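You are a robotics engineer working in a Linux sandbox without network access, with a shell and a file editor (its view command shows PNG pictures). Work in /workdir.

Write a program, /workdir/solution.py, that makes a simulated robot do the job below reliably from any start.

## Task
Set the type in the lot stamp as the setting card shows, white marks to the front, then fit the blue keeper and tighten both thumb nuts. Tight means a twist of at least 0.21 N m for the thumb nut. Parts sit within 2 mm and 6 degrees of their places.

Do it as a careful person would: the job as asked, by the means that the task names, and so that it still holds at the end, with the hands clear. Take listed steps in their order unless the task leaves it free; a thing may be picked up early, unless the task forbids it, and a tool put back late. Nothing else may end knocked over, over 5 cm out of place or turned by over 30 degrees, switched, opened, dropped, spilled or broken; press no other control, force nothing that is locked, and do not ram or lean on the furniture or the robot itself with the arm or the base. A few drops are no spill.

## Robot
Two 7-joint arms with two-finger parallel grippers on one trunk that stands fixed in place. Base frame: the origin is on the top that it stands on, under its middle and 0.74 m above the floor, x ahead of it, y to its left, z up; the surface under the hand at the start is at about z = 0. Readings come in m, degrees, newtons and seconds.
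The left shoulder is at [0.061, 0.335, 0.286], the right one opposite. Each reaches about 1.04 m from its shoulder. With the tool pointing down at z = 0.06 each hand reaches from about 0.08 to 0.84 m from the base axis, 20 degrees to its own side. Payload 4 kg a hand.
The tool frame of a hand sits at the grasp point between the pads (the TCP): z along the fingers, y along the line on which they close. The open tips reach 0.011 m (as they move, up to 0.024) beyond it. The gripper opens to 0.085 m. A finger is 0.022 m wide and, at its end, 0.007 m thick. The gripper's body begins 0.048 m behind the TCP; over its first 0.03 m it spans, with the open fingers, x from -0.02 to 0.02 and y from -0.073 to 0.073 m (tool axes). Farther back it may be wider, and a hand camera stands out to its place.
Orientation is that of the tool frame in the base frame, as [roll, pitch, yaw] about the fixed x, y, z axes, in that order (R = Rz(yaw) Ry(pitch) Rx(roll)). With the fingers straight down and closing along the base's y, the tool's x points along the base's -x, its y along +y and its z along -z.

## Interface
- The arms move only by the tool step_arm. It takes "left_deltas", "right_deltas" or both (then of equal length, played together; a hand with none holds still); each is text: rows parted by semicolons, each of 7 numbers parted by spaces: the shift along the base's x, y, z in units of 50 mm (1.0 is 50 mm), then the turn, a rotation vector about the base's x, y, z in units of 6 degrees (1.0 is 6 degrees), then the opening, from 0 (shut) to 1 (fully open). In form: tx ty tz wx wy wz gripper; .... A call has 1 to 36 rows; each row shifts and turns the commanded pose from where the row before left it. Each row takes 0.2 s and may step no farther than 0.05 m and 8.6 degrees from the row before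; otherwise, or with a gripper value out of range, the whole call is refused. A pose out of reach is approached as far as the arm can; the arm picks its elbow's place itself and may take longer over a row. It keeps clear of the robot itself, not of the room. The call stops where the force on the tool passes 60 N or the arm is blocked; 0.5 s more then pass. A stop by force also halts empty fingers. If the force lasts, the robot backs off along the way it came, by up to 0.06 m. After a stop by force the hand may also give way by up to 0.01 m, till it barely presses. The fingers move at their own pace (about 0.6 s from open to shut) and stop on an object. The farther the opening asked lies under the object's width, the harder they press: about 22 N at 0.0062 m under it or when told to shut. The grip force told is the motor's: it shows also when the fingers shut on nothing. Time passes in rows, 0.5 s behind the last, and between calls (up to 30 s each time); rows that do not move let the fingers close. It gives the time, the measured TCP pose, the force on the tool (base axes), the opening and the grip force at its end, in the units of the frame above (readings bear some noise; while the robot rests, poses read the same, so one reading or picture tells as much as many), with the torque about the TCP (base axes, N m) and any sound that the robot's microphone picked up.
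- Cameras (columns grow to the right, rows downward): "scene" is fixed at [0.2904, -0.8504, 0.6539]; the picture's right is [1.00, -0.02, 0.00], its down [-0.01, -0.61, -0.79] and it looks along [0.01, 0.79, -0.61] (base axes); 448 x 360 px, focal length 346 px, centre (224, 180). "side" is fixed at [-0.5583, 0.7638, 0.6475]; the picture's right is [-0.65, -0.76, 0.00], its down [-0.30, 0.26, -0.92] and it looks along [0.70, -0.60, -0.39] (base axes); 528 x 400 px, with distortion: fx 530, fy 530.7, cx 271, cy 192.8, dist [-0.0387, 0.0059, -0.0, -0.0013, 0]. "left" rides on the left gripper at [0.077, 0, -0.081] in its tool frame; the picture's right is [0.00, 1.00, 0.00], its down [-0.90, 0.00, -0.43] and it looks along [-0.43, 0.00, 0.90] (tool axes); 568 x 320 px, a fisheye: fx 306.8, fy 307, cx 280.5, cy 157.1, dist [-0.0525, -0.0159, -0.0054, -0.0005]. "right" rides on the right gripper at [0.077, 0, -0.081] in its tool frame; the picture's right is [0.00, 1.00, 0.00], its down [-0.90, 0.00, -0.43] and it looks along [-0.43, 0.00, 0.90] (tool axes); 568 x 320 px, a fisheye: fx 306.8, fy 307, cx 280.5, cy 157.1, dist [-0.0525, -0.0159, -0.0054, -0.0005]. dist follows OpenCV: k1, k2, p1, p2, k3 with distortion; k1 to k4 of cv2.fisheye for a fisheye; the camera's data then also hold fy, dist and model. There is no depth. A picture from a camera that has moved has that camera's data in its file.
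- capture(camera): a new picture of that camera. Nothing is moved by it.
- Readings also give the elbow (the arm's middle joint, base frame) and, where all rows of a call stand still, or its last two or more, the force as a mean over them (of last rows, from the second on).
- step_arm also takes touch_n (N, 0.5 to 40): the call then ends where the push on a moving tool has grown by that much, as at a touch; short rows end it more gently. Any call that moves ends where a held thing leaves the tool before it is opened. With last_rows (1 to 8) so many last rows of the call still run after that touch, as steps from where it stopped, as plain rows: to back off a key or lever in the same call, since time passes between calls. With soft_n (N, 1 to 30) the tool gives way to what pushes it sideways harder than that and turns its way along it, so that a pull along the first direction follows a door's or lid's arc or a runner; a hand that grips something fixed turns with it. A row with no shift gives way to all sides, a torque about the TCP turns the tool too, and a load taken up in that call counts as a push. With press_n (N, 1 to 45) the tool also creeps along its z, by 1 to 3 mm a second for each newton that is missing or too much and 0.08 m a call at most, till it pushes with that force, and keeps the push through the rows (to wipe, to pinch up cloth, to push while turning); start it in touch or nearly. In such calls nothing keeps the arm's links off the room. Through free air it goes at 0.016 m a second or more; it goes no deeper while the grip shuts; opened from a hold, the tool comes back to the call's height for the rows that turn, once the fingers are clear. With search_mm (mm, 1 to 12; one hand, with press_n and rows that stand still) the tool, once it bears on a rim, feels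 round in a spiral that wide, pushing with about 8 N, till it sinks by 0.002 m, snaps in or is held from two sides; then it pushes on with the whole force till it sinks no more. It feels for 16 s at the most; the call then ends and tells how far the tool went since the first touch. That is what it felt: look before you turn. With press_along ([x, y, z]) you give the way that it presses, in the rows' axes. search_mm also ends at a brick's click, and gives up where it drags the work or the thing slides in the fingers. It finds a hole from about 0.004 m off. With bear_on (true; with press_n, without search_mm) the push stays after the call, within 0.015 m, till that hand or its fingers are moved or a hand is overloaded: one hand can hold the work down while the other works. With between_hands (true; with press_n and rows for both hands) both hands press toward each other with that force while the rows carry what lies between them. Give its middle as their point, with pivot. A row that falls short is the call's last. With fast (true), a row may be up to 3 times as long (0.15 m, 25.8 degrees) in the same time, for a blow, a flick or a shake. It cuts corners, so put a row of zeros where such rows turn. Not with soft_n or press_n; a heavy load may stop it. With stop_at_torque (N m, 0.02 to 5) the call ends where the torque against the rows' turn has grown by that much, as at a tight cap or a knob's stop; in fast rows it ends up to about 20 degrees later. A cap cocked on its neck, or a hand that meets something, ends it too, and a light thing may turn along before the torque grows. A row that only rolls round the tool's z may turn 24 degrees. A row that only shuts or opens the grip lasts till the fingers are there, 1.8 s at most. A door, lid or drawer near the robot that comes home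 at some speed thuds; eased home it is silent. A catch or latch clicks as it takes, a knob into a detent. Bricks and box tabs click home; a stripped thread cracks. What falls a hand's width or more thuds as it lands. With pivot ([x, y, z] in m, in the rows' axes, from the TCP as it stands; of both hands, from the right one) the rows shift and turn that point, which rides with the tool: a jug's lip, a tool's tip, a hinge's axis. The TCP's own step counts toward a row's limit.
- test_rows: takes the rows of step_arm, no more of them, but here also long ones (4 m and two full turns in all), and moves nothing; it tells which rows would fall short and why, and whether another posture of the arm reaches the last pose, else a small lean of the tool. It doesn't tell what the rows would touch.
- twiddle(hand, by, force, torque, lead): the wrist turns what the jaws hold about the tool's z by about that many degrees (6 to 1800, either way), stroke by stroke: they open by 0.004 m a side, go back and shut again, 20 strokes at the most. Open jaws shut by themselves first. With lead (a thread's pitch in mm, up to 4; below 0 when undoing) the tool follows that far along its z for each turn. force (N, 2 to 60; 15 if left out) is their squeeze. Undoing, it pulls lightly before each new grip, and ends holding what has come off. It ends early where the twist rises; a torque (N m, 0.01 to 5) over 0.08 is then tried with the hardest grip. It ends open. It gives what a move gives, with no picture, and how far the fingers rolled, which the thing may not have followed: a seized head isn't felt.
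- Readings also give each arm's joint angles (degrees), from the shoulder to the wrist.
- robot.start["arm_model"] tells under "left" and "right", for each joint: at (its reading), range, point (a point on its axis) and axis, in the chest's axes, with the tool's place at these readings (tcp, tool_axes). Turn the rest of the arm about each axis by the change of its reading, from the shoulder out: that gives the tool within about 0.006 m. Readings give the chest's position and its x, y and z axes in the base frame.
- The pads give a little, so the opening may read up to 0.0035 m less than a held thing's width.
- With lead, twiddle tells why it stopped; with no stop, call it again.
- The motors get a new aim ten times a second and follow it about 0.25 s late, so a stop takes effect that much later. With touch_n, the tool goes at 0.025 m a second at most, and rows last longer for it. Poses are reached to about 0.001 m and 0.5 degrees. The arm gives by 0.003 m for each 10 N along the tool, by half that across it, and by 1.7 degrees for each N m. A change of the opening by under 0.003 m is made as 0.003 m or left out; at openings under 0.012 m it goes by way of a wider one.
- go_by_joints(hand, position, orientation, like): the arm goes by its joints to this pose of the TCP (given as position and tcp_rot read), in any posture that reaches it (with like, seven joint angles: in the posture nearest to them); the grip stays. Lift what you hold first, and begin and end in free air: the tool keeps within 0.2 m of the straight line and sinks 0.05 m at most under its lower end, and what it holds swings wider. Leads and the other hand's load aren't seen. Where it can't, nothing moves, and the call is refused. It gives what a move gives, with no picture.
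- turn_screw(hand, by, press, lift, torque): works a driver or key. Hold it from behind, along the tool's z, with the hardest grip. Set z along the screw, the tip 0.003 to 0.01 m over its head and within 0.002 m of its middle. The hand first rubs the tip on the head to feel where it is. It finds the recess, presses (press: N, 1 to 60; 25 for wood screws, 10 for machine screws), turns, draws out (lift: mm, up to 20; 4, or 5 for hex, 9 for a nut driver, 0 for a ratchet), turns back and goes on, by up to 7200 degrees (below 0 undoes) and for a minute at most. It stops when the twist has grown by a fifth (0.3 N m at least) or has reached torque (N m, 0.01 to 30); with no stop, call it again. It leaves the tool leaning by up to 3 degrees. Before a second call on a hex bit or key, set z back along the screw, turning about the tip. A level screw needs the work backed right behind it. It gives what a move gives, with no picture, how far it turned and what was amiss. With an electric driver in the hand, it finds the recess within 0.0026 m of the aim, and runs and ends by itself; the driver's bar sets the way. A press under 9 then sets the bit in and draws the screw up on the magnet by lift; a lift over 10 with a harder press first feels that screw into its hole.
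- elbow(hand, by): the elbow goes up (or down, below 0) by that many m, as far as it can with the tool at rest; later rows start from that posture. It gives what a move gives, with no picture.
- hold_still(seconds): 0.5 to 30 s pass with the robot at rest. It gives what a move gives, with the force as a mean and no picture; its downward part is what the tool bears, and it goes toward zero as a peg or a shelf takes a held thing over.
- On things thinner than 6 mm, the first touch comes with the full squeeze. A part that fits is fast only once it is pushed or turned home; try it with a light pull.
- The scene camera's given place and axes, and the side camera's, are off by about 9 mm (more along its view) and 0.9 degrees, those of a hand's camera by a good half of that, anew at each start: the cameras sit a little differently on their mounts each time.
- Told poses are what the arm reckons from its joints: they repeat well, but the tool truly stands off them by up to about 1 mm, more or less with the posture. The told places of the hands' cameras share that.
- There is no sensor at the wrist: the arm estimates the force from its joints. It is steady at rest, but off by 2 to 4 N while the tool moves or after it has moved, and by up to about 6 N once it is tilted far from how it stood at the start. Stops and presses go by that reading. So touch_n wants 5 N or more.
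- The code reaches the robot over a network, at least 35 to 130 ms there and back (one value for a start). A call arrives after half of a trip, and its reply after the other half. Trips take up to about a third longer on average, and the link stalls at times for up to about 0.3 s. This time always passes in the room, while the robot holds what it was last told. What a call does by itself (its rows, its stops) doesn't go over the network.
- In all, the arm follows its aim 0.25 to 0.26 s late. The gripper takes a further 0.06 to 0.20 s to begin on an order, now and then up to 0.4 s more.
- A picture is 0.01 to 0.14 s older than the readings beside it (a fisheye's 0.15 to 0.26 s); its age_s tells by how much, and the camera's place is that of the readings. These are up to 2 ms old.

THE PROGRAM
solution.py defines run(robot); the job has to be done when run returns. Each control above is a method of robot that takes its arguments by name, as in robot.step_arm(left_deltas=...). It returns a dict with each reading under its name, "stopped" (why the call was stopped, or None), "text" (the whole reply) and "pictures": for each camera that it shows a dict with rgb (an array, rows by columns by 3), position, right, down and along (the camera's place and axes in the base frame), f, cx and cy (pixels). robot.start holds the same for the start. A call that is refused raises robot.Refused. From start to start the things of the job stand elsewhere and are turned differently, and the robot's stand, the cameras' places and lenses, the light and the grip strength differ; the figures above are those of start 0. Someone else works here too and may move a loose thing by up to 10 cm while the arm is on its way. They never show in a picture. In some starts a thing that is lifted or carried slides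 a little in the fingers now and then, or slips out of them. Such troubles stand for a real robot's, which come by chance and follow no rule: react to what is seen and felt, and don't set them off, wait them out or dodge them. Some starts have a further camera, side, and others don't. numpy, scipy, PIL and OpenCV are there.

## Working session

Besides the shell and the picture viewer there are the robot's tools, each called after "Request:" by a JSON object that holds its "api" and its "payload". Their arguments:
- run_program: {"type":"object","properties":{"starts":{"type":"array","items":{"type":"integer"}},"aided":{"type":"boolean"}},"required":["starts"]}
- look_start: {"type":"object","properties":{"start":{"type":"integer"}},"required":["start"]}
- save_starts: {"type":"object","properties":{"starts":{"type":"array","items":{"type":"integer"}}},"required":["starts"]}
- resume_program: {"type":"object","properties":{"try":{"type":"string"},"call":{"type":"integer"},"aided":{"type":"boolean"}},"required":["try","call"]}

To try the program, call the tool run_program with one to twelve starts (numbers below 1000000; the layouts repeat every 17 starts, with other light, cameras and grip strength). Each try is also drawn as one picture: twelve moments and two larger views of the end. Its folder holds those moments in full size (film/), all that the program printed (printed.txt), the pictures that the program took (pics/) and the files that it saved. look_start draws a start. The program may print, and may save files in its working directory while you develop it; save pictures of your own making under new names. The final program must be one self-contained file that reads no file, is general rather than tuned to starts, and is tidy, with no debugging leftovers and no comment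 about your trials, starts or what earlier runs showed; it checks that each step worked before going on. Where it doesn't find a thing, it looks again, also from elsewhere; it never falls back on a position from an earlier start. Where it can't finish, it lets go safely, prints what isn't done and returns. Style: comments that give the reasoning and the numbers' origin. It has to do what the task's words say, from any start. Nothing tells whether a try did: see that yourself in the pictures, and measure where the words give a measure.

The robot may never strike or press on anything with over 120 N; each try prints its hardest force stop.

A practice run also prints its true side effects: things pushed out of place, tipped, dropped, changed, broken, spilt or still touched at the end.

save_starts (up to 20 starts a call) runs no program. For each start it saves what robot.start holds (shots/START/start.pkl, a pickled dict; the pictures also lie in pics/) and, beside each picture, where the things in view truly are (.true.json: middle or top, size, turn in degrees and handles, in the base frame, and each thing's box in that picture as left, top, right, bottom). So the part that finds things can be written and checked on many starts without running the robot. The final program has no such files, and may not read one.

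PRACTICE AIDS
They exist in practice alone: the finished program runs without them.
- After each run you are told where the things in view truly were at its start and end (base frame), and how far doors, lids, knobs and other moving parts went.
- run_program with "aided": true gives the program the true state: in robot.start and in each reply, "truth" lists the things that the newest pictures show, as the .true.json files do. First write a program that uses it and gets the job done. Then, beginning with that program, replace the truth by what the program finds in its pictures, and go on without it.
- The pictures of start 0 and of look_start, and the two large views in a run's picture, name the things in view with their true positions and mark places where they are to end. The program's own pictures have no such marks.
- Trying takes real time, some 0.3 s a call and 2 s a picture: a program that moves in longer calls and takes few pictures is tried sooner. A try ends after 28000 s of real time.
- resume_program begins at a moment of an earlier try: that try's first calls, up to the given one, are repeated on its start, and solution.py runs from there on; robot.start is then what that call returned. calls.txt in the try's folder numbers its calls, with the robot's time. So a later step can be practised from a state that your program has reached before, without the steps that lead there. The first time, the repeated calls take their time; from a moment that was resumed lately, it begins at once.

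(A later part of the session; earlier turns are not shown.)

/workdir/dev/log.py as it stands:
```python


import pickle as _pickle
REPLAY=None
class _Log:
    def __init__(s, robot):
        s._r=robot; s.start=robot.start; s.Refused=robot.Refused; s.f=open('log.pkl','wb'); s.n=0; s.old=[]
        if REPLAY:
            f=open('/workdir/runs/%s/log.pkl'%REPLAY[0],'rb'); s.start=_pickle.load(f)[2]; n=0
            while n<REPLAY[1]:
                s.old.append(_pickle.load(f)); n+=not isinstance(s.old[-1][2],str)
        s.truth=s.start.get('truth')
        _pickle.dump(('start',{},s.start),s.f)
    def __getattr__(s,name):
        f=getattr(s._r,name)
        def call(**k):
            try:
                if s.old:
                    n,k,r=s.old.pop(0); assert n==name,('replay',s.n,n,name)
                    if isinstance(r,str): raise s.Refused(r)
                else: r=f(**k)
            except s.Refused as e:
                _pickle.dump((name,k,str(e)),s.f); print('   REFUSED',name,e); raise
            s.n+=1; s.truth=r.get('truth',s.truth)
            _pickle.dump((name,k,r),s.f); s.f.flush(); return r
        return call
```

```bash
cd /workdir && ls && cat build.sh && wc -l src/*.py dev/*.py
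```

```text
build.sh
data.py
dev
dry.py
dump.py
dump2.py
fitchase.py
geo.py
he_left0.npy
kin.py
lay.py
lg.py
lg2.py
lib0.py
m.png
m1.py
m2.py
mock.py
pics
runs
shots
show.py
sol.py
solution.py
src
start0
t1.py
t2.py
t3.py
t4.py
t5.py
t6.py
#!/bin/bash
cd /workdir; cat src/*.py > solution.py
if [ -n "$1" ]; then cat dev/log.py "$@" >> solution.py; fi
cat src/*.py > sol.py
python3 -c "import ast;ast.parse(open('solution.py').read())"
   15 src/00_head.py
  309 src/10_geometry.py
  362 src/20_vision.py
  339 src/30_arm.py
   51 src/40_room.py
  274 src/50_survey.py
  157 src/60_grasp.py
   96 src/70_job.py
   20 dev/job0.py
   31 dev/job1.py
   13 dev/lift0.py
   26 dev/log.py
    2 dev/only_survey.py
   17 dev/survey0.py
   26 dev/survey1.py
   38 dev/trace.py
 1776 total
```

```bash
cd /workdir && cat src/00_head.py src/10_geometry.py src/20_vision.py
```

```text
"""Set the lot stamp: type and spacers as the card shows, then keeper and thumb nuts."""

import collections
import functools
import itertools

import cv2
import numpy as np
from numpy.linalg import norm
from scipy.optimize import linear_sum_assignment
from scipy.spatial.transform import Rotation


class Trouble(Exception):
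    """A step did not work; the caller may try another way."""


# --------------------------------------------------------------------------
# Poses: 4 x 4 matrices, lengths in metres, angles in degrees
# --------------------------------------------------------------------------

X, Y, Z = np.eye(3)


def pose(position=(0, 0, 0), rotation=np.eye(3)):
    result = np.eye(4)
    result[:3, :3], result[:3, 3] = rotation, position
    return result


def shift(x=0.0, y=0.0, z=0.0):
    return pose((x, y, z))


def rotation_of(vector):
    return cv2.Rodrigues(np.asarray(vector, float))[0]


def turn(axis, degrees):
    return pose(rotation=rotation_of(np.radians(degrees) * np.asarray(axis, float)))


def nudge(six):
    """The pose made of a shift and a rotation vector (radians)."""
    return pose(six[:3], rotation_of(six[3:6]))


def inverse(frame):
    return pose(-frame[:3, 3] @ frame[:3, :3], frame[:3, :3].T)


def carry(frame, points):
    """Points given in a frame, expressed in that frame's parent."""
    return np.asarray(points, float) @ frame[:3, :3].T + frame[:3, 3]


def difference(start, end):
    """Shift and rotation vector, in the parent's axes, that lead from start to end."""
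    spin = Rotation.from_matrix(end[:3, :3] @ start[:3, :3].T).as_rotvec()
    return end[:3, 3] - start[:3, 3], spin


def advance(start, move, spin):
    return pose(start[:3, 3] + move, rotation_of(spin) @ start[:3, :3])


def between(start, end, stride, swing):
    """Poses on the straight way to end, at most stride metres and swing degrees apart."""
    move, spin = difference(start, end)
    count = int(np.ceil(max(norm(move) / stride, np.degrees(norm(spin)) / swing, 1e-6)))
    return [advance(start, move * k / count, spin * k / count) for k in range(1, count + 1)]


def levelled(frame, z=0.0):
    """The upright pose at height z with this frame's place and heading."""
    return flat(*frame[:2, 3], heading(frame), z)


def at_height(frame, z):
    return shift(z=z - frame[2, 3]) @ frame


def heading(frame):
    return np.degrees(np.arctan2(frame[1, 0], frame[0, 0]))


def lean(frame):
    """Angle between a frame's z and the vertical."""
    return np.degrees(np.arccos(np.clip(frame[2, 2], -1, 1)))


def flat(x, y, yaw=0.0, z=0.0):
    return shift(x, y, z) @ turn(Z, yaw)


def apart(one, other):
    return norm(one[:3, 3] - other[:3, 3])


# Turns an upright frame into a tool that points down, its camera on the +x side.
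DOWN = turn(X, 180)


class Shape:
    """A rigid thing: solids that collide and hide, and edges that pictures show."""

    def __init__(self, boxes=(), posts=(), lines=(), rings=(), spacing=0.003):
        """boxes: (low corner, high corner); posts: upright cylinders (x, y, radius,
        bottom, top); lines: (end, end); rings: level circles (x, y, z, radius)."""
        self.boxes = [(np.array(low, float), np.array(high, float)) for low, high in boxes]
        self.posts = list(posts)
        points, tangents = [np.zeros((0, 3))], [np.zeros((0, 3))]
        for a, b in lines:
            a, b = np.array(a, float), np.array(b, float)
            length = norm(b - a)
            # Stay off the corners, where two edges blur into one another.
            end = min(0.0015 / length, 0.5)
            steps = np.linspace(end, 1 - end, max(1, round(length / spacing)))
            points.append(a + steps[:, None] * (b - a))
            tangents.append(np.tile((b - a) / length, (len(steps), 1)))
        for x, y, z, radius in rings:
            angle = np.linspace(0, 2 * np.pi, max(12, round(6.3 * radius / spacing)), False)
            cos, sin = np.cos(angle), np.sin(angle)
            points.append(np.column_stack([x + radius * cos, y + radius * sin, z + 0 * cos]))
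            tangents.append(np.column_stack([-sin, cos, 0 * cos]))
        self.points, self.tangents = np.vstack(points), np.vstack(tangents)
        self.hulls = self.solids()
        self.corners = np.vstack(self.hulls)
        self.middle = (self.corners.min(0) + self.corners.max(0)) / 2
        self.radius = norm(self.corners - self.middle, axis=1).max()

    def distance(self, points):
        """Signed distance of points (own frame) from the solids."""
        best = np.full(points.shape[:-1], np.inf)
        gaps = [np.maximum(low - points, points - high) for low, high in self.boxes]
        for x, y, radius, bottom, top in self.posts:
            outward = np.hypot(points[..., 0] - x, points[..., 1] - y) - radius
            upward = np.maximum(bottom - points[..., 2], points[..., 2] - top)
            gaps.append(np.stack([outward, upward], -1))
        for gap in gaps:
            outside = norm(np.maximum(gap, 0), axis=-1)
            best = np.minimum(best, outside + np.minimum(gap.max(-1), 0))
        return best

    def hides(self, eye, points, grow):
        """Which points (own frame) lie behind the solids, grown by so much, seen from eye."""
        ray = points - eye + 1e-12
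        hidden = np.zeros(len(points), bool)
        for low, high in self.boxes:
            a, b = (low - grow - eye) / ray, (high + grow - eye) / ray
            enter, leave = np.minimum(a, b).max(1), np.maximum(a, b).min(1)
            hidden |= (enter < leave) & (enter < 1) & (leave > 0)
        for x, y, radius, bottom, top in self.posts:
            offset = eye[:2] - (x, y)
            square = (ray[:, :2] ** 2).sum(1)
            middle = -(ray[:, :2] @ offset) / square
            half = np.sqrt(np.maximum(
                middle ** 2 - (offset @ offset - (radius + grow) ** 2) / square, 0))
            a, b = (bottom - grow - eye[2]) / ray[:, 2], (top + grow - eye[2]) / ray[:, 2]
            enter = np.maximum(middle - half, np.minimum(a, b))
            leave = np.minimum(middle + half, np.maximum(a, b))
            hidden |= (enter < leave) & (enter < 1) & (leave > 0)
        return hidden

    def solids(self):
        """For each solid, points whose convex hull it is."""
        circle = np.linspace(0, 2 * np.pi, 16, False)
        return ([np.array(list(itertools.product(*zip(low, high)))) for low, high in self.boxes]
                + [np.array([(x + radius * np.cos(a), y + radius * np.sin(a), z)
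                             for a in circle for z in (bottom, top)])
                   for x, y, radius, bottom, top in self.posts])


def block(length, width, bottom, top, x=0.0, y=0.0):
    return (x - length / 2, y - width / 2, bottom), (x + length / 2, y + width / 2, top)


def rectangle(length, width, z, x=0.0, y=0.0):
    corners = [(x + a * length / 2, y + b * width / 2, z)
               for a, b in ((-1, -1), (1, -1), (1, 1), (-1, 1))]
    return list(zip(corners, corners[1:] + corners[:1]))


def uprights(length, width, bottom, top):
    return [((x, y, bottom), (x, y, top))
            for x in (-length / 2, length / 2) for y in (-width / 2, width / 2)]


# --------------------------------------------------------------------------
# The parts. Their sizes were measured by fitting these outlines to hand-camera
# pictures. Each frame has its origin under the part's middle, x along the row
# of type from pocket 1 to pocket 12, y to the back and z up.
# --------------------------------------------------------------------------

CHASE_TOP, BOSS_TOP, STUD_TOP, POCKET_FLOOR = 0.0326, 0.046, 0.066, 0.020
POCKETS = (np.arange(12) - 5.5) * 0.017
STUDS = (-0.122, 0.122)
CHASE_SOLIDS = dict(
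    boxes=[block(0.280, 0.056, 0, CHASE_TOP)],
    posts=[post for x in STUDS
           for post in ((x, 0, 0.0125, 0, BOSS_TOP), (x, 0, 0.004, 0, STUD_TOP))])
CHASE_OUTLINE = Shape(**CHASE_SOLIDS, lines=rectangle(0.280, 0.056, CHASE_TOP), spacing=0.004)
CHASE = Shape(
    **CHASE_SOLIDS,
    lines=rectangle(0.280, 0.056, CHASE_TOP)
    + [line for x in POCKETS for line in rectangle(0.0148, 0.0208, CHASE_TOP, x)],
    rings=[(x, 0, BOSS_TOP, 0.0125) for x in STUDS])

SHANK = (0.014, 0.020, 0.026)       # of type and spacers: along the row, across it, height
HEAD_WIDTH = 0.015


def slug(height):
    """A piece of type or a spacer: a shank with two shoulders and a narrower head."""
    thick, wide, shoulder = SHANK
    half = [(wide / 2, 0), (wide / 2, shoulder), (HEAD_WIDTH / 2, shoulder),
            (HEAD_WIDTH / 2, height)]
    profile = half + [(-y, z) for y, z in half[::-1]]
    lines = [((-thick / 2, y, z), (thick / 2, y, z)) for y, z in profile]
    lines += [((x, *a), (x, *b)) for a, b in zip(profile, profile[1:] + profile[:1])
              for x in (-thick / 2, thick / 2)]
    return Shape([block(thick, wide, 0, shoulder), block(thick, HEAD_WIDTH, 0, height)],
                 lines=lines, spacing=0.0015)


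TYPE_HEIGHT, SPACER_HEIGHT = 0.038, 0.034
TYPE, SPACER = slug(TYPE_HEIGHT), slug(SPACER_HEIGHT)

HOLDER_FLOOR, HOLDER_TOP = 0.008, 0.016
HOLDER_SEATS = (np.arange(5) - 2) * 0.042
HOLDER = Shape([block(0.206, 0.040, 0, HOLDER_TOP)], spacing=0.004,
               lines=rectangle(0.206, 0.040, HOLDER_TOP) + rectangle(0.206, 0.040, 0))

KEEPER_WIDTH, KEEPER_THICK = 0.044, 0.008
KEEPER = Shape(
    [block(0.276, 0.0135, 0, KEEPER_THICK, y=y) for y in (-0.01525, 0.01525)]
    + [block(0.0345, KEEPER_WIDTH, 0, KEEPER_THICK, x=x) for x in (-0.12075, 0.12075)],
    lines=[line for z in (0, KEEPER_THICK)
           for line in rectangle(0.276, KEEPER_WIDTH, z) + rectangle(0.207, 0.017, z)],
    rings=[(x, 0, KEEPER_THICK, 0.0052) for x in STUDS])

NUT_WIDTH, NUT_HEIGHT = 0.028, 0.016
NUT = Shape(posts=[(0, 0, NUT_WIDTH / 2, 0, NUT_HEIGHT)], spacing=0.002,
            rings=[(0, 0, z, r) for z in (0, NUT_HEIGHT) for r in (0.0134, 0.0049)])

# The card leans back by 30 degrees. Its frame has its origin in the middle of the lower
# edge, y up the sheet and z out of it; the solid takes in the prop behind it.
CARD_STANCE = shift(z=0.0057) @ turn(X, 60)
CELLS, CELL_SIZE = (np.arange(12) - 5.5) * 0.0327, (0.0305, 0.044)
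FRONT_ROW, MIRRORED_ROW = 0.081, 0.177
CARD = Shape([block(0.420, 0.306, -0.17, 0, y=0.147)], spacing=0.008,
             lines=rectangle(0.420, 0.300, 0, y=0.150)
             + rectangle(0.390, CELL_SIZE[1], 0, y=FRONT_ROW)
             + rectangle(0.390, CELL_SIZE[1], 0, y=MIRRORED_ROW))


class Thing:
    """A shape at a pose in the base frame."""

    def __init__(self, shape, frame, name=""):
        self.shape, self.frame, self.name = shape, frame, name
        self.glyph = None       # of a piece of type: its sign, as the card prints it

    @property
    def middle(self):
        return carry(self.frame, self.shape.middle)

    def distance(self, points):
        return self.shape.distance(carry(inverse(self.frame), points))

    def hides(self, eye, points, grow):
        back = inverse(self.frame)
        return self.shape.hides(carry(back, eye), carry(back, points), grow)


# --------------------------------------------------------------------------
# The gripper, in its tool frame
# --------------------------------------------------------------------------

FULL_OPENING = 0.085


def tip_reach(opening):
    """How far the fingertips reach past the TCP: 11 mm when open, 24 mm when shut,
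    on the arc of a 62 mm link."""
    return 0.024 - 0.062 + np.sqrt(0.062 ** 2 - (opening / 2 - 0.0045) ** 2)


def finger_boxes(opening):
    """Pad, finger back and linkage on either side, as (low corner, high corner)."""
    tip, gap = tip_reach(opening), opening / 2
    one_side = [((-0.011, gap, tip - 0.038), (0.011, gap + 0.007, tip)),
                ((-0.008, gap + 0.004, tip - 0.040), (0.008, gap + 0.014, tip - 0.012)),
                ((-0.018, gap, -0.060), (0.018, gap + 0.036, tip - 0.034))]
    return one_side + [((low[0], -high[1], low[2]), (high[0], -low[1], high[2]))
                       for low, high in one_side]


def box_points(low, high, spacing):
    """Points all over a box's surface."""
    axes = [np.linspace(a, b, int(np.ceil((b - a) / spacing)) + 1) for a, b in zip(low, high)]
    grid = np.array(list(itertools.product(*axes)))
    return grid[(np.isclose(grid, low) | np.isclose(grid, high)).any(1)]


# The rest of the hand, as the side camera shows it, with about 5 mm to spare: knuckle
# housing, camera block, cable block, the wrist's own camera and the wrist.
HAND_BODY = np.vstack(
    [box_points(low, high, 0.025) for low, high in (
        ((-0.025, -0.065, -0.080), (0.025, 0.065, -0.045)),
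        ((0.050, -0.025, -0.122), (0.107, 0.025, -0.072)),
        ((-0.063, -0.020, -0.125), (-0.040, 0.020, -0.070)),
        ((0.040, -0.050, -0.175), (0.085, 0.050, -0.135)))]
    + [[(0.048 * np.cos(a), 0.048 * np.sin(a), z) for a in np.linspace(0, 2 * np.pi, 12, False)]
       for z in np.arange(-0.31, -0.07, 0.026)])


@functools.lru_cache
def hand_points(opening):
    """Points over the whole hand; close together on the pads, which work in tight places."""
    boxes = finger_boxes(opening)
    return np.vstack([box_points(low, high, spacing)
                      for (low, high), spacing in zip(boxes, (0.0056, 0.008, 0.018) * 2)]
                     + [HAND_BODY])


# --------------------------------------------------------------------------
# Pictures and outline fitting
# --------------------------------------------------------------------------

# Colours as log(red / green) + i log(blue / green), less the same for the bench's mat:
# that takes out both the light's strength and the camera's cast. Medians over many pictures.
GREY, WOOD, BRASS, BLUE = 0.18 + 0.14j, 0.39 - 0.09j, 0.38 - 0.52j, -0.15 + 0.32j


def camera_pose(picture):
    axes = np.column_stack([picture["right"], picture["down"], picture["along"]])
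    left, _, right = np.linalg.svd(axes)
    return pose(picture["position"], left @ right)


class View:
    """One picture of a hand camera, with the state of that hand."""

    def __init__(self, picture, arm, opening):
        self.rgb = np.asarray(picture["rgb"], np.float32)
        self.arm, self.opening = arm, opening
        self.told = camera_pose(picture)
        self.tool = self.told @ inverse(arm.mount)
        self.focal = np.array([picture["f"], picture.get("fy", picture["f"])])
        self.centre = np.array([picture["cx"], picture["cy"]])
        self.warp = np.r_[np.asarray(picture["dist"])[3::-1], 1.0]
        self.clear = self.clear_pixels()
        red, green, blue = cv2.split(np.log(cv2.GaussianBlur(self.rgb, (0, 0), 0.8) + 4))
        tint = red - green + 1j * (blue - green)
        # The mat is the bright one of the green things; the wall behind it is a dark green.
        mat = (tint.real < -0.12) & (tint.imag < -0.02) & (self.clear > 0)
        mat = mat & (green > np.percentile(green[mat], 80) - 0.5) if mat.any() else self.clear > 0
        self.tint = tint - np.median(tint.real[mat]) - 1j * np.median(tint.imag[mat])
< truncated lines 360-406 >
...  return mask

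    def shows(self, colour):
        """For each pixel, from -1 if it is not of that colour to 1 if it is; 0 if hidden."""
        ratio = self.tint / colour
        # Brass and wood lie 40 degrees of hue apart; paper, steel and type all count as grey.
        share = np.clip(1.2 * ratio.real, 0, 1) * (
            np.abs(np.angle(ratio)) < np.radians(30 if colour == GREY else 20))
        return ((2 * share - 1) * self.clear).astype(np.float32)

    def sees(self, points, others=()):
        """Which points are in the clear part of the picture and behind none of the others."""
        seen = sample(self.clear, self.project(points), cv2.INTER_NEAREST) > 0
        for other in others:
            seen &= ~other.hides(self.eye, points, 0.0008)
        return seen

    def paint(self, points, image=None):
        return sample(self.rgb if image is None else image, self.project(points))


def sample(image, pixels, method=cv2.INTER_LINEAR):
    """An image's values at an array of (column, row) pixels; 0 outside it."""
    pixels = np.asarray(pixels, np.float32)
    count = pixels.size // 2
    # OpenCV takes a map of at most 32767 rows and columns.
    table = np.zeros((count // 1024 + 1, 1024, 2), np.float32)
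    table.reshape(-1, 2)[:count] = pixels.reshape(-1, 2)
    values = cv2.remap(image, table, None, method)
    values = values.reshape(-1, *image.shape[2:])[:count]
    return values.reshape(*pixels.shape[:-1], *image.shape[2:])


class Edges:
    """The edges of a thing as found in one view, within reach pixels of where they should be."""

    def __init__(self, view, shape, frame, reach, others=()):
        points = carry(frame, shape.points)
        seen = view.sees(points, others)
        seen &= ~Thing(shape, frame).hides(view.eye, points, -0.0001)
        points, tangents = points[seen], shape.tangents[seen] @ frame[:3, :3].T
        pixels = view.project(points)
        along = view.project(points + 1e-4 * tangents) - pixels
        along /= norm(along, axis=1, keepdims=True) + 1e-12
        normal = np.column_stack([-along[:, 1], along[:, 0]])

        # The colour profile across each edge, averaged over 4 px along it against the grain.
        steps = np.arange(-reach - 1, reach + 1.01, 0.25)
        across = pixels[:, None] + steps[None, :, None] * normal[:, None]
        profile = np.mean([sample(view.rgb, across + k * along[:, None], cv2.INTER_CUBIC)
                           for k in (-1.5, -0.5, 0.5, 1.5)], 0)
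        slope, steps = norm(profile[:, 4:] - profile[:, :-4], axis=2), steps[2:-2]
        peaks = np.zeros_like(slope)
        peaks[:, 1:-1] = (slope[:, 1:-1] >= slope[:, :-2]) & (slope[:, 1:-1] > slope[:, 2:])
        # The strongest step wins, with a leaning to the nearer ones.
        merit = slope * peaks * np.exp(-0.5 * (steps / (0.8 * reach)) ** 2)
        index, best = np.arange(len(points)), np.clip(merit.argmax(1), 1, len(steps) - 2)
        before, top, after = (slope[index, best + k] for k in (-1, 0, 1))
        vertex = np.clip(0.5 * (before - after) / (before - 2 * top + after - 1e-9), -1, 1)
        offset = steps[best] + 0.25 * vertex
        found = (top > 7) & (peaks[index, best] > 0)    # grain makes steps of up to 7 levels

        self.view, self.expected = view, len(points)
        self.points, self.normal = shape.points[seen][found], normal[found]
        self.pixels = pixels[found] + offset[found, None] * self.normal

    def errors(self, frame, camera=None):
        pixels = self.view.project(carry(frame, self.points), camera)
        return ((pixels - self.pixels) * self.normal).sum(1)


def adjust(errors, values, spread, scale):
    """Robust least squares. spread is each value's prior deviation from 0 (0 keeps it fixed);
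    errors much above scale pixels count as wrong matches."""
    values, spread = np.array(values, float), np.asarray(spread, float)
    free = np.flatnonzero(spread > 0)
    for _ in range(4):
        base = errors(values)
        slopes = np.column_stack([(errors(values + 1e-6 * np.eye(len(values))[k]) - base) / 1e-6
                                  for k in free])
        weighted = slopes.T / (1 + (base / scale) ** 2)
        prior = 1 / spread[free] ** 2
        values[free] -= np.linalg.solve(weighted @ slopes + np.diag(prior),
                                        weighted @ base + prior * values[free])
    return values


def loose(x=0.0, y=0.0, z=0.0, roll=0.0, pitch=0.0, yaw=0.0):
    """How far a pose may be off, along and about three axes (metres, degrees)."""
    return np.r_[x, y, z, np.radians([roll, pitch, yaw])]


def fit(shape, frame, views, spread, reaches=(4, 2.5, 1.5, 1.5), others=(), pivot=None):
    """Move a shape onto its edges in the views, about a pivot (a pose; its own frame if left
    out). Gives the new frame and its support: the share of the visible edge points that
    then lie within a pixel of an edge in the pictures."""
    pivot = frame if pivot is None else pivot
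    local, change = inverse(pivot) @ frame, np.zeros(6)
    for reach in reaches:
        found = [Edges(view, shape, pivot @ nudge(change) @ local, reach, others)
                 for view in views]

        def errors(values):
            moved = pivot @ nudge(values) @ local
            return np.concatenate([edges.errors(moved) for edges in found])

        change = adjust(errors, change, spread, reach / 4)
    expected = sum(edges.expected for edges in found)
    return pivot @ nudge(change) @ local, (np.abs(errors(change)) < 1).sum() / max(expected, 20)


def calibrate(arm, chase, views):
    """Find how the arm's camera truly sits on its mount, together with the chase's pose,
    from views of the chase from several sides. Gives that pose and the fit's support."""
    values = np.zeros(12)
    start = arm.mount_error
    # The mount is told to about 5 mm and half a degree; twice that leaves it free.
    spread = np.r_[loose(0.010, 0.010, 0.015, 1, 1, 1), loose(0.02, 0.02, 0.0002, 0, 0, 5)]
    stages = [(CHASE_OUTLINE, reach) for reach in (10, 6, 4, 3)]
    for shape, reach in stages + [(CHASE, reach) for reach in (3, 2, 1.5)]:
        found = [Edges(view, shape, chase @ nudge(values[6:]), reach) for view in views]

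        def errors(values):
            return np.concatenate([edges.errors(chase @ nudge(values[6:]),
                                                edges.view.told @ start @ nudge(values))
                                   for edges in found])

        values = adjust(errors, values, spread, reach / 4)
        arm.mount_error = start @ nudge(values)
    support = (np.abs(errors(values)) < 1).sum() / max(sum(e.expected for e in found), 20)
    return chase @ nudge(values[6:]), support


def find_bars(views, colour, size, level, yaws=range(0, 180, 3), open_back=False):
    """Flat rectangles of a colour and size (length, width) at a level, the clearest first,
    as (contrast, frame); contrast is 1 for a whole one with other colours all round it.
    With open_back the colour may go on behind the rectangle."""
    cell, rim = 0.004, 0.016
    (length, width), origin = size, np.array([-0.2, -0.9])
    grid = origin + cell * np.stack(np.meshgrid(np.arange(300), np.arange(450)), -1)
    points = np.dstack([grid, np.full(grid.shape[:2], level)])
    total, weight = 0, 0.1
    for view in views:
        # Steep, near views are sharper, and less is hidden in them.
        trust = norm(points - view.eye, axis=2) ** -4
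        total = total + trust * view.paint(points, view.shows(colour))
        weight = weight + trust * view.paint(points, view.clear)
    plan = (total / weight).astype(np.float32)

    steps = cell * np.arange(-round(length / cell / 2) - 8, round(length / cell / 2) + 9)
    offsets = steps[None] + 1j * steps[:, None]
    contrasts = []
    for yaw in yaws:
        local = offsets * np.exp(-1j * np.radians(yaw))
        outside = np.maximum(np.abs(local.real) - length / 2, np.abs(local.imag) - width / 2)
        inside = np.clip(0.5 - outside / cell, 0, 1)
        ring = (outside > cell) & (outside < rim + cell) & ((local.imag < 0) | (not open_back))
        contrasts.append(cv2.filter2D(plan, -1, inside / inside.sum() - ring / ring.sum()) / 2)
    best, angle = np.max(contrasts, 0), np.argmax(contrasts, 0)
    bars = []
    while best.max() > 0.3 and len(bars) < 6:
        peak = np.unravel_index(best.argmax(), best.shape)
        bars.append((best[peak], flat(*grid[peak], yaws[angle[peak]])))
        local = np.abs(carry(inverse(bars[-1][1]), points))
        best[(local[..., 0] < 0.8 * length) & (local[..., 1] < width)] = 0
    return bars


def match(shape, frames, moves, views, images):
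    """Shift each of the frames, by one of the moves, to where the shape's silhouette covers
    the most of the views' images (1 for its colour, -1 for others). Gives (cover, frame)
    for each, cover being the net area in square metres, as a mean over the views."""
    covers = np.zeros((len(frames), len(moves)))
    for view, image in zip(views, images):
        for cover, frame in zip(covers, frames):
            middle = carry(frame, shape.middle)
            scale = view.focal[0] / norm(middle - view.eye)
            centre, places = view.project(middle), view.project(middle + moves)
            half = int(1.3 * scale * shape.radius) + 2
            margin = int(np.abs(places - centre).max()) + 2
            stencil = np.zeros((2 * half + 1,) * 2, np.float32)
            for hull in shape.hulls:
                pixels = (view.project(carry(frame, hull)) - centre + half) * 16
                cv2.fillConvexPoly(stencil, cv2.convexHull(pixels.astype(np.int32)), 1, shift=4)
            window = cv2.getRectSubPix(image, (2 * (half + margin) + 1,) * 2, tuple(centre))
            overlap = cv2.matchTemplate(window, stencil, cv2.TM_CCORR)
            cover += sample(overlap, places - centre + margin) / scale ** 2 / len(views)
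    return [(cover.max(), shift(*moves[cover.argmax()]) @ frame)
            for cover, frame in zip(covers, frames)]


def stances(shape, point, level):
    """The ways in which a small part may rest at a place: (frame, whether it needs a prop)."""
    if shape is NUT:
        attitudes = [(0, X, 0)] + [(tilt, X, yaw) for tilt in (20, 40, 90)
                                   for yaw in range(0, 360, 30)]
    else:
        attitudes = [(tilt, axis, yaw) for tilt in (0, 30, 45, 60, 75, 90, 110, 180)
                     for axis in ((X, Y) if tilt % 180 else (X,))
                     for yaw in range(0, 360 if tilt % 180 else 180, 15)]
    for tilt, axis, yaw in attitudes:
        frame = flat(*point[:2], yaw) @ turn(axis, tilt) @ shift(*-shape.middle)
        yield shift(z=level - carry(frame, shape.corners)[:, 2].min()) @ frame, tilt % 90 > 0


def recognise(shapes, point, level, views, colour, others):
    """The part near a point that best explains the views, and the support of its outline."""
    images = [view.shows(colour) for view in views]
    steps = np.arange(-0.018, 0.0181, 0.001)
    moves = np.array([(x, y, 0) for x in steps for y in steps])
    trials = []
    for shape in shapes:
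        frames, propped = zip(*stances(shape, point, level))
        found = sorted(zip(match(shape, frames, moves, views, images), propped),
                       key=lambda entry: -entry[0][0])
        for kind in (False, True):
            trials += [(shape, frame, kind) for (_, frame), p in found if p == kind][:6]
    results = []
    for shape, frame, propped in trials:
        spread = loose(0.004, 0.004, 0.002, 10, 10, 10) if propped else loose(0.004, 0.004, yaw=10)
        frame, support = fit(shape, frame, views, spread, others=others,
                             pivot=pose(carry(frame, shape.middle)))
        cover = match(shape, [frame], np.zeros((1, 3)), views, images)[0][0]
        # These parts show about 5 square centimetres. A propped pose has more freedom to
        # fit by chance, so it must do clearly better.
        results.append((cover / 5e-4 + support - 0.12 * propped, support, Thing(shape, frame)))
    _, support, thing = max(results, key=lambda result: result[0])
    return thing, support


PRINT_STEP = 0.00025    # what a pixel measures in a straightened picture of a face


def straighten(view, face, width, height, step=PRINT_STEP, image=None):
    """A flat face (a frame, z out of it) as seen from straight in front."""
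    across, up = (step * (np.arange(n) - (n - 1) / 2) for n in (round(width / step),
                                                                round(height / step)))
    grid = np.stack(np.meshgrid(across, -up, [0]), -1)[:, :, 0]
    return view.paint(carry(face, grid), image)


def card_glyph(view, cell):
    """The white sign in one of the card's cells, cut to its bounds; None for a spacer's cell."""
    size = (CELL_SIZE[0] - 0.004, CELL_SIZE[1] - 0.008, 0.0004)
    if straighten(view, cell, *size, view.shows(BRASS)).mean() > 0:
        return None
    grey = straighten(view, cell, *size).mean(2)
    dark, bright = np.percentile(grey, (20, 98))
    grey = np.clip((grey - dark) / (bright - dark + 1e-6), 0, 1).astype(np.float32)
    count, labels, stats, _ = cv2.connectedComponentsWithStats((grey > 0.5).astype(np.uint8))
    if count < 2:
        raise Trouble("a cell of the card is blank")
    x, y, width, height, _ = stats[1 + stats[1:, 4].argmax()]
    return grey[y:y + height, x:x + width]


def resemblance(glyph, frame, views):
    """How well a piece of type at frame shows a sign, -1 to 1: as the white mark on its
    front and, mirrored, as its face. Each counts by how squarely and closely it is seen."""
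    total, weights = 0.0, 1e-6
    for face, sign, height in ((shift(0, -SHANK[1] / 2, 0.019) @ turn(X, 90), glyph, 0.0100),
                               (shift(z=TYPE_HEIGHT + 0.001), glyph[:, ::-1], 0.0117)):
        face = frame @ face
        for view in views:
            ray = view.eye - face[:3, 3]
            square = ray @ face[:3, 2] / norm(ray)
            if square < 0.3 or not view.sees(carry(face, 0.005 * np.array([X, -X, Y, -Y]))).all():
                continue
            patch = straighten(view, face, 0.0155, 0.017).mean(2).astype(np.float32)
            best = -1
            for stretch in (0.8, 0.9, 1.0, 1.1):
                rows = round(height / PRINT_STEP)
                columns = min(round(stretch * rows * sign.shape[1] / sign.shape[0]), 48)
                template = np.zeros((56, 50), np.float32)
                top, left = (56 - rows) // 2, (50 - columns) // 2
                template[top:top + rows, left:left + columns] = cv2.resize(sign, (columns, rows))
                template = cv2.GaussianBlur(template, (0, 0), 1.5)
                best = max(best, cv2.matchTemplate(patch, template, cv2.TM_CCOEFF_NORMED).max())
            weight = (square / norm(ray)) ** 2
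            total, weights = total + weight * best, weights + weight
    return total / weights
```

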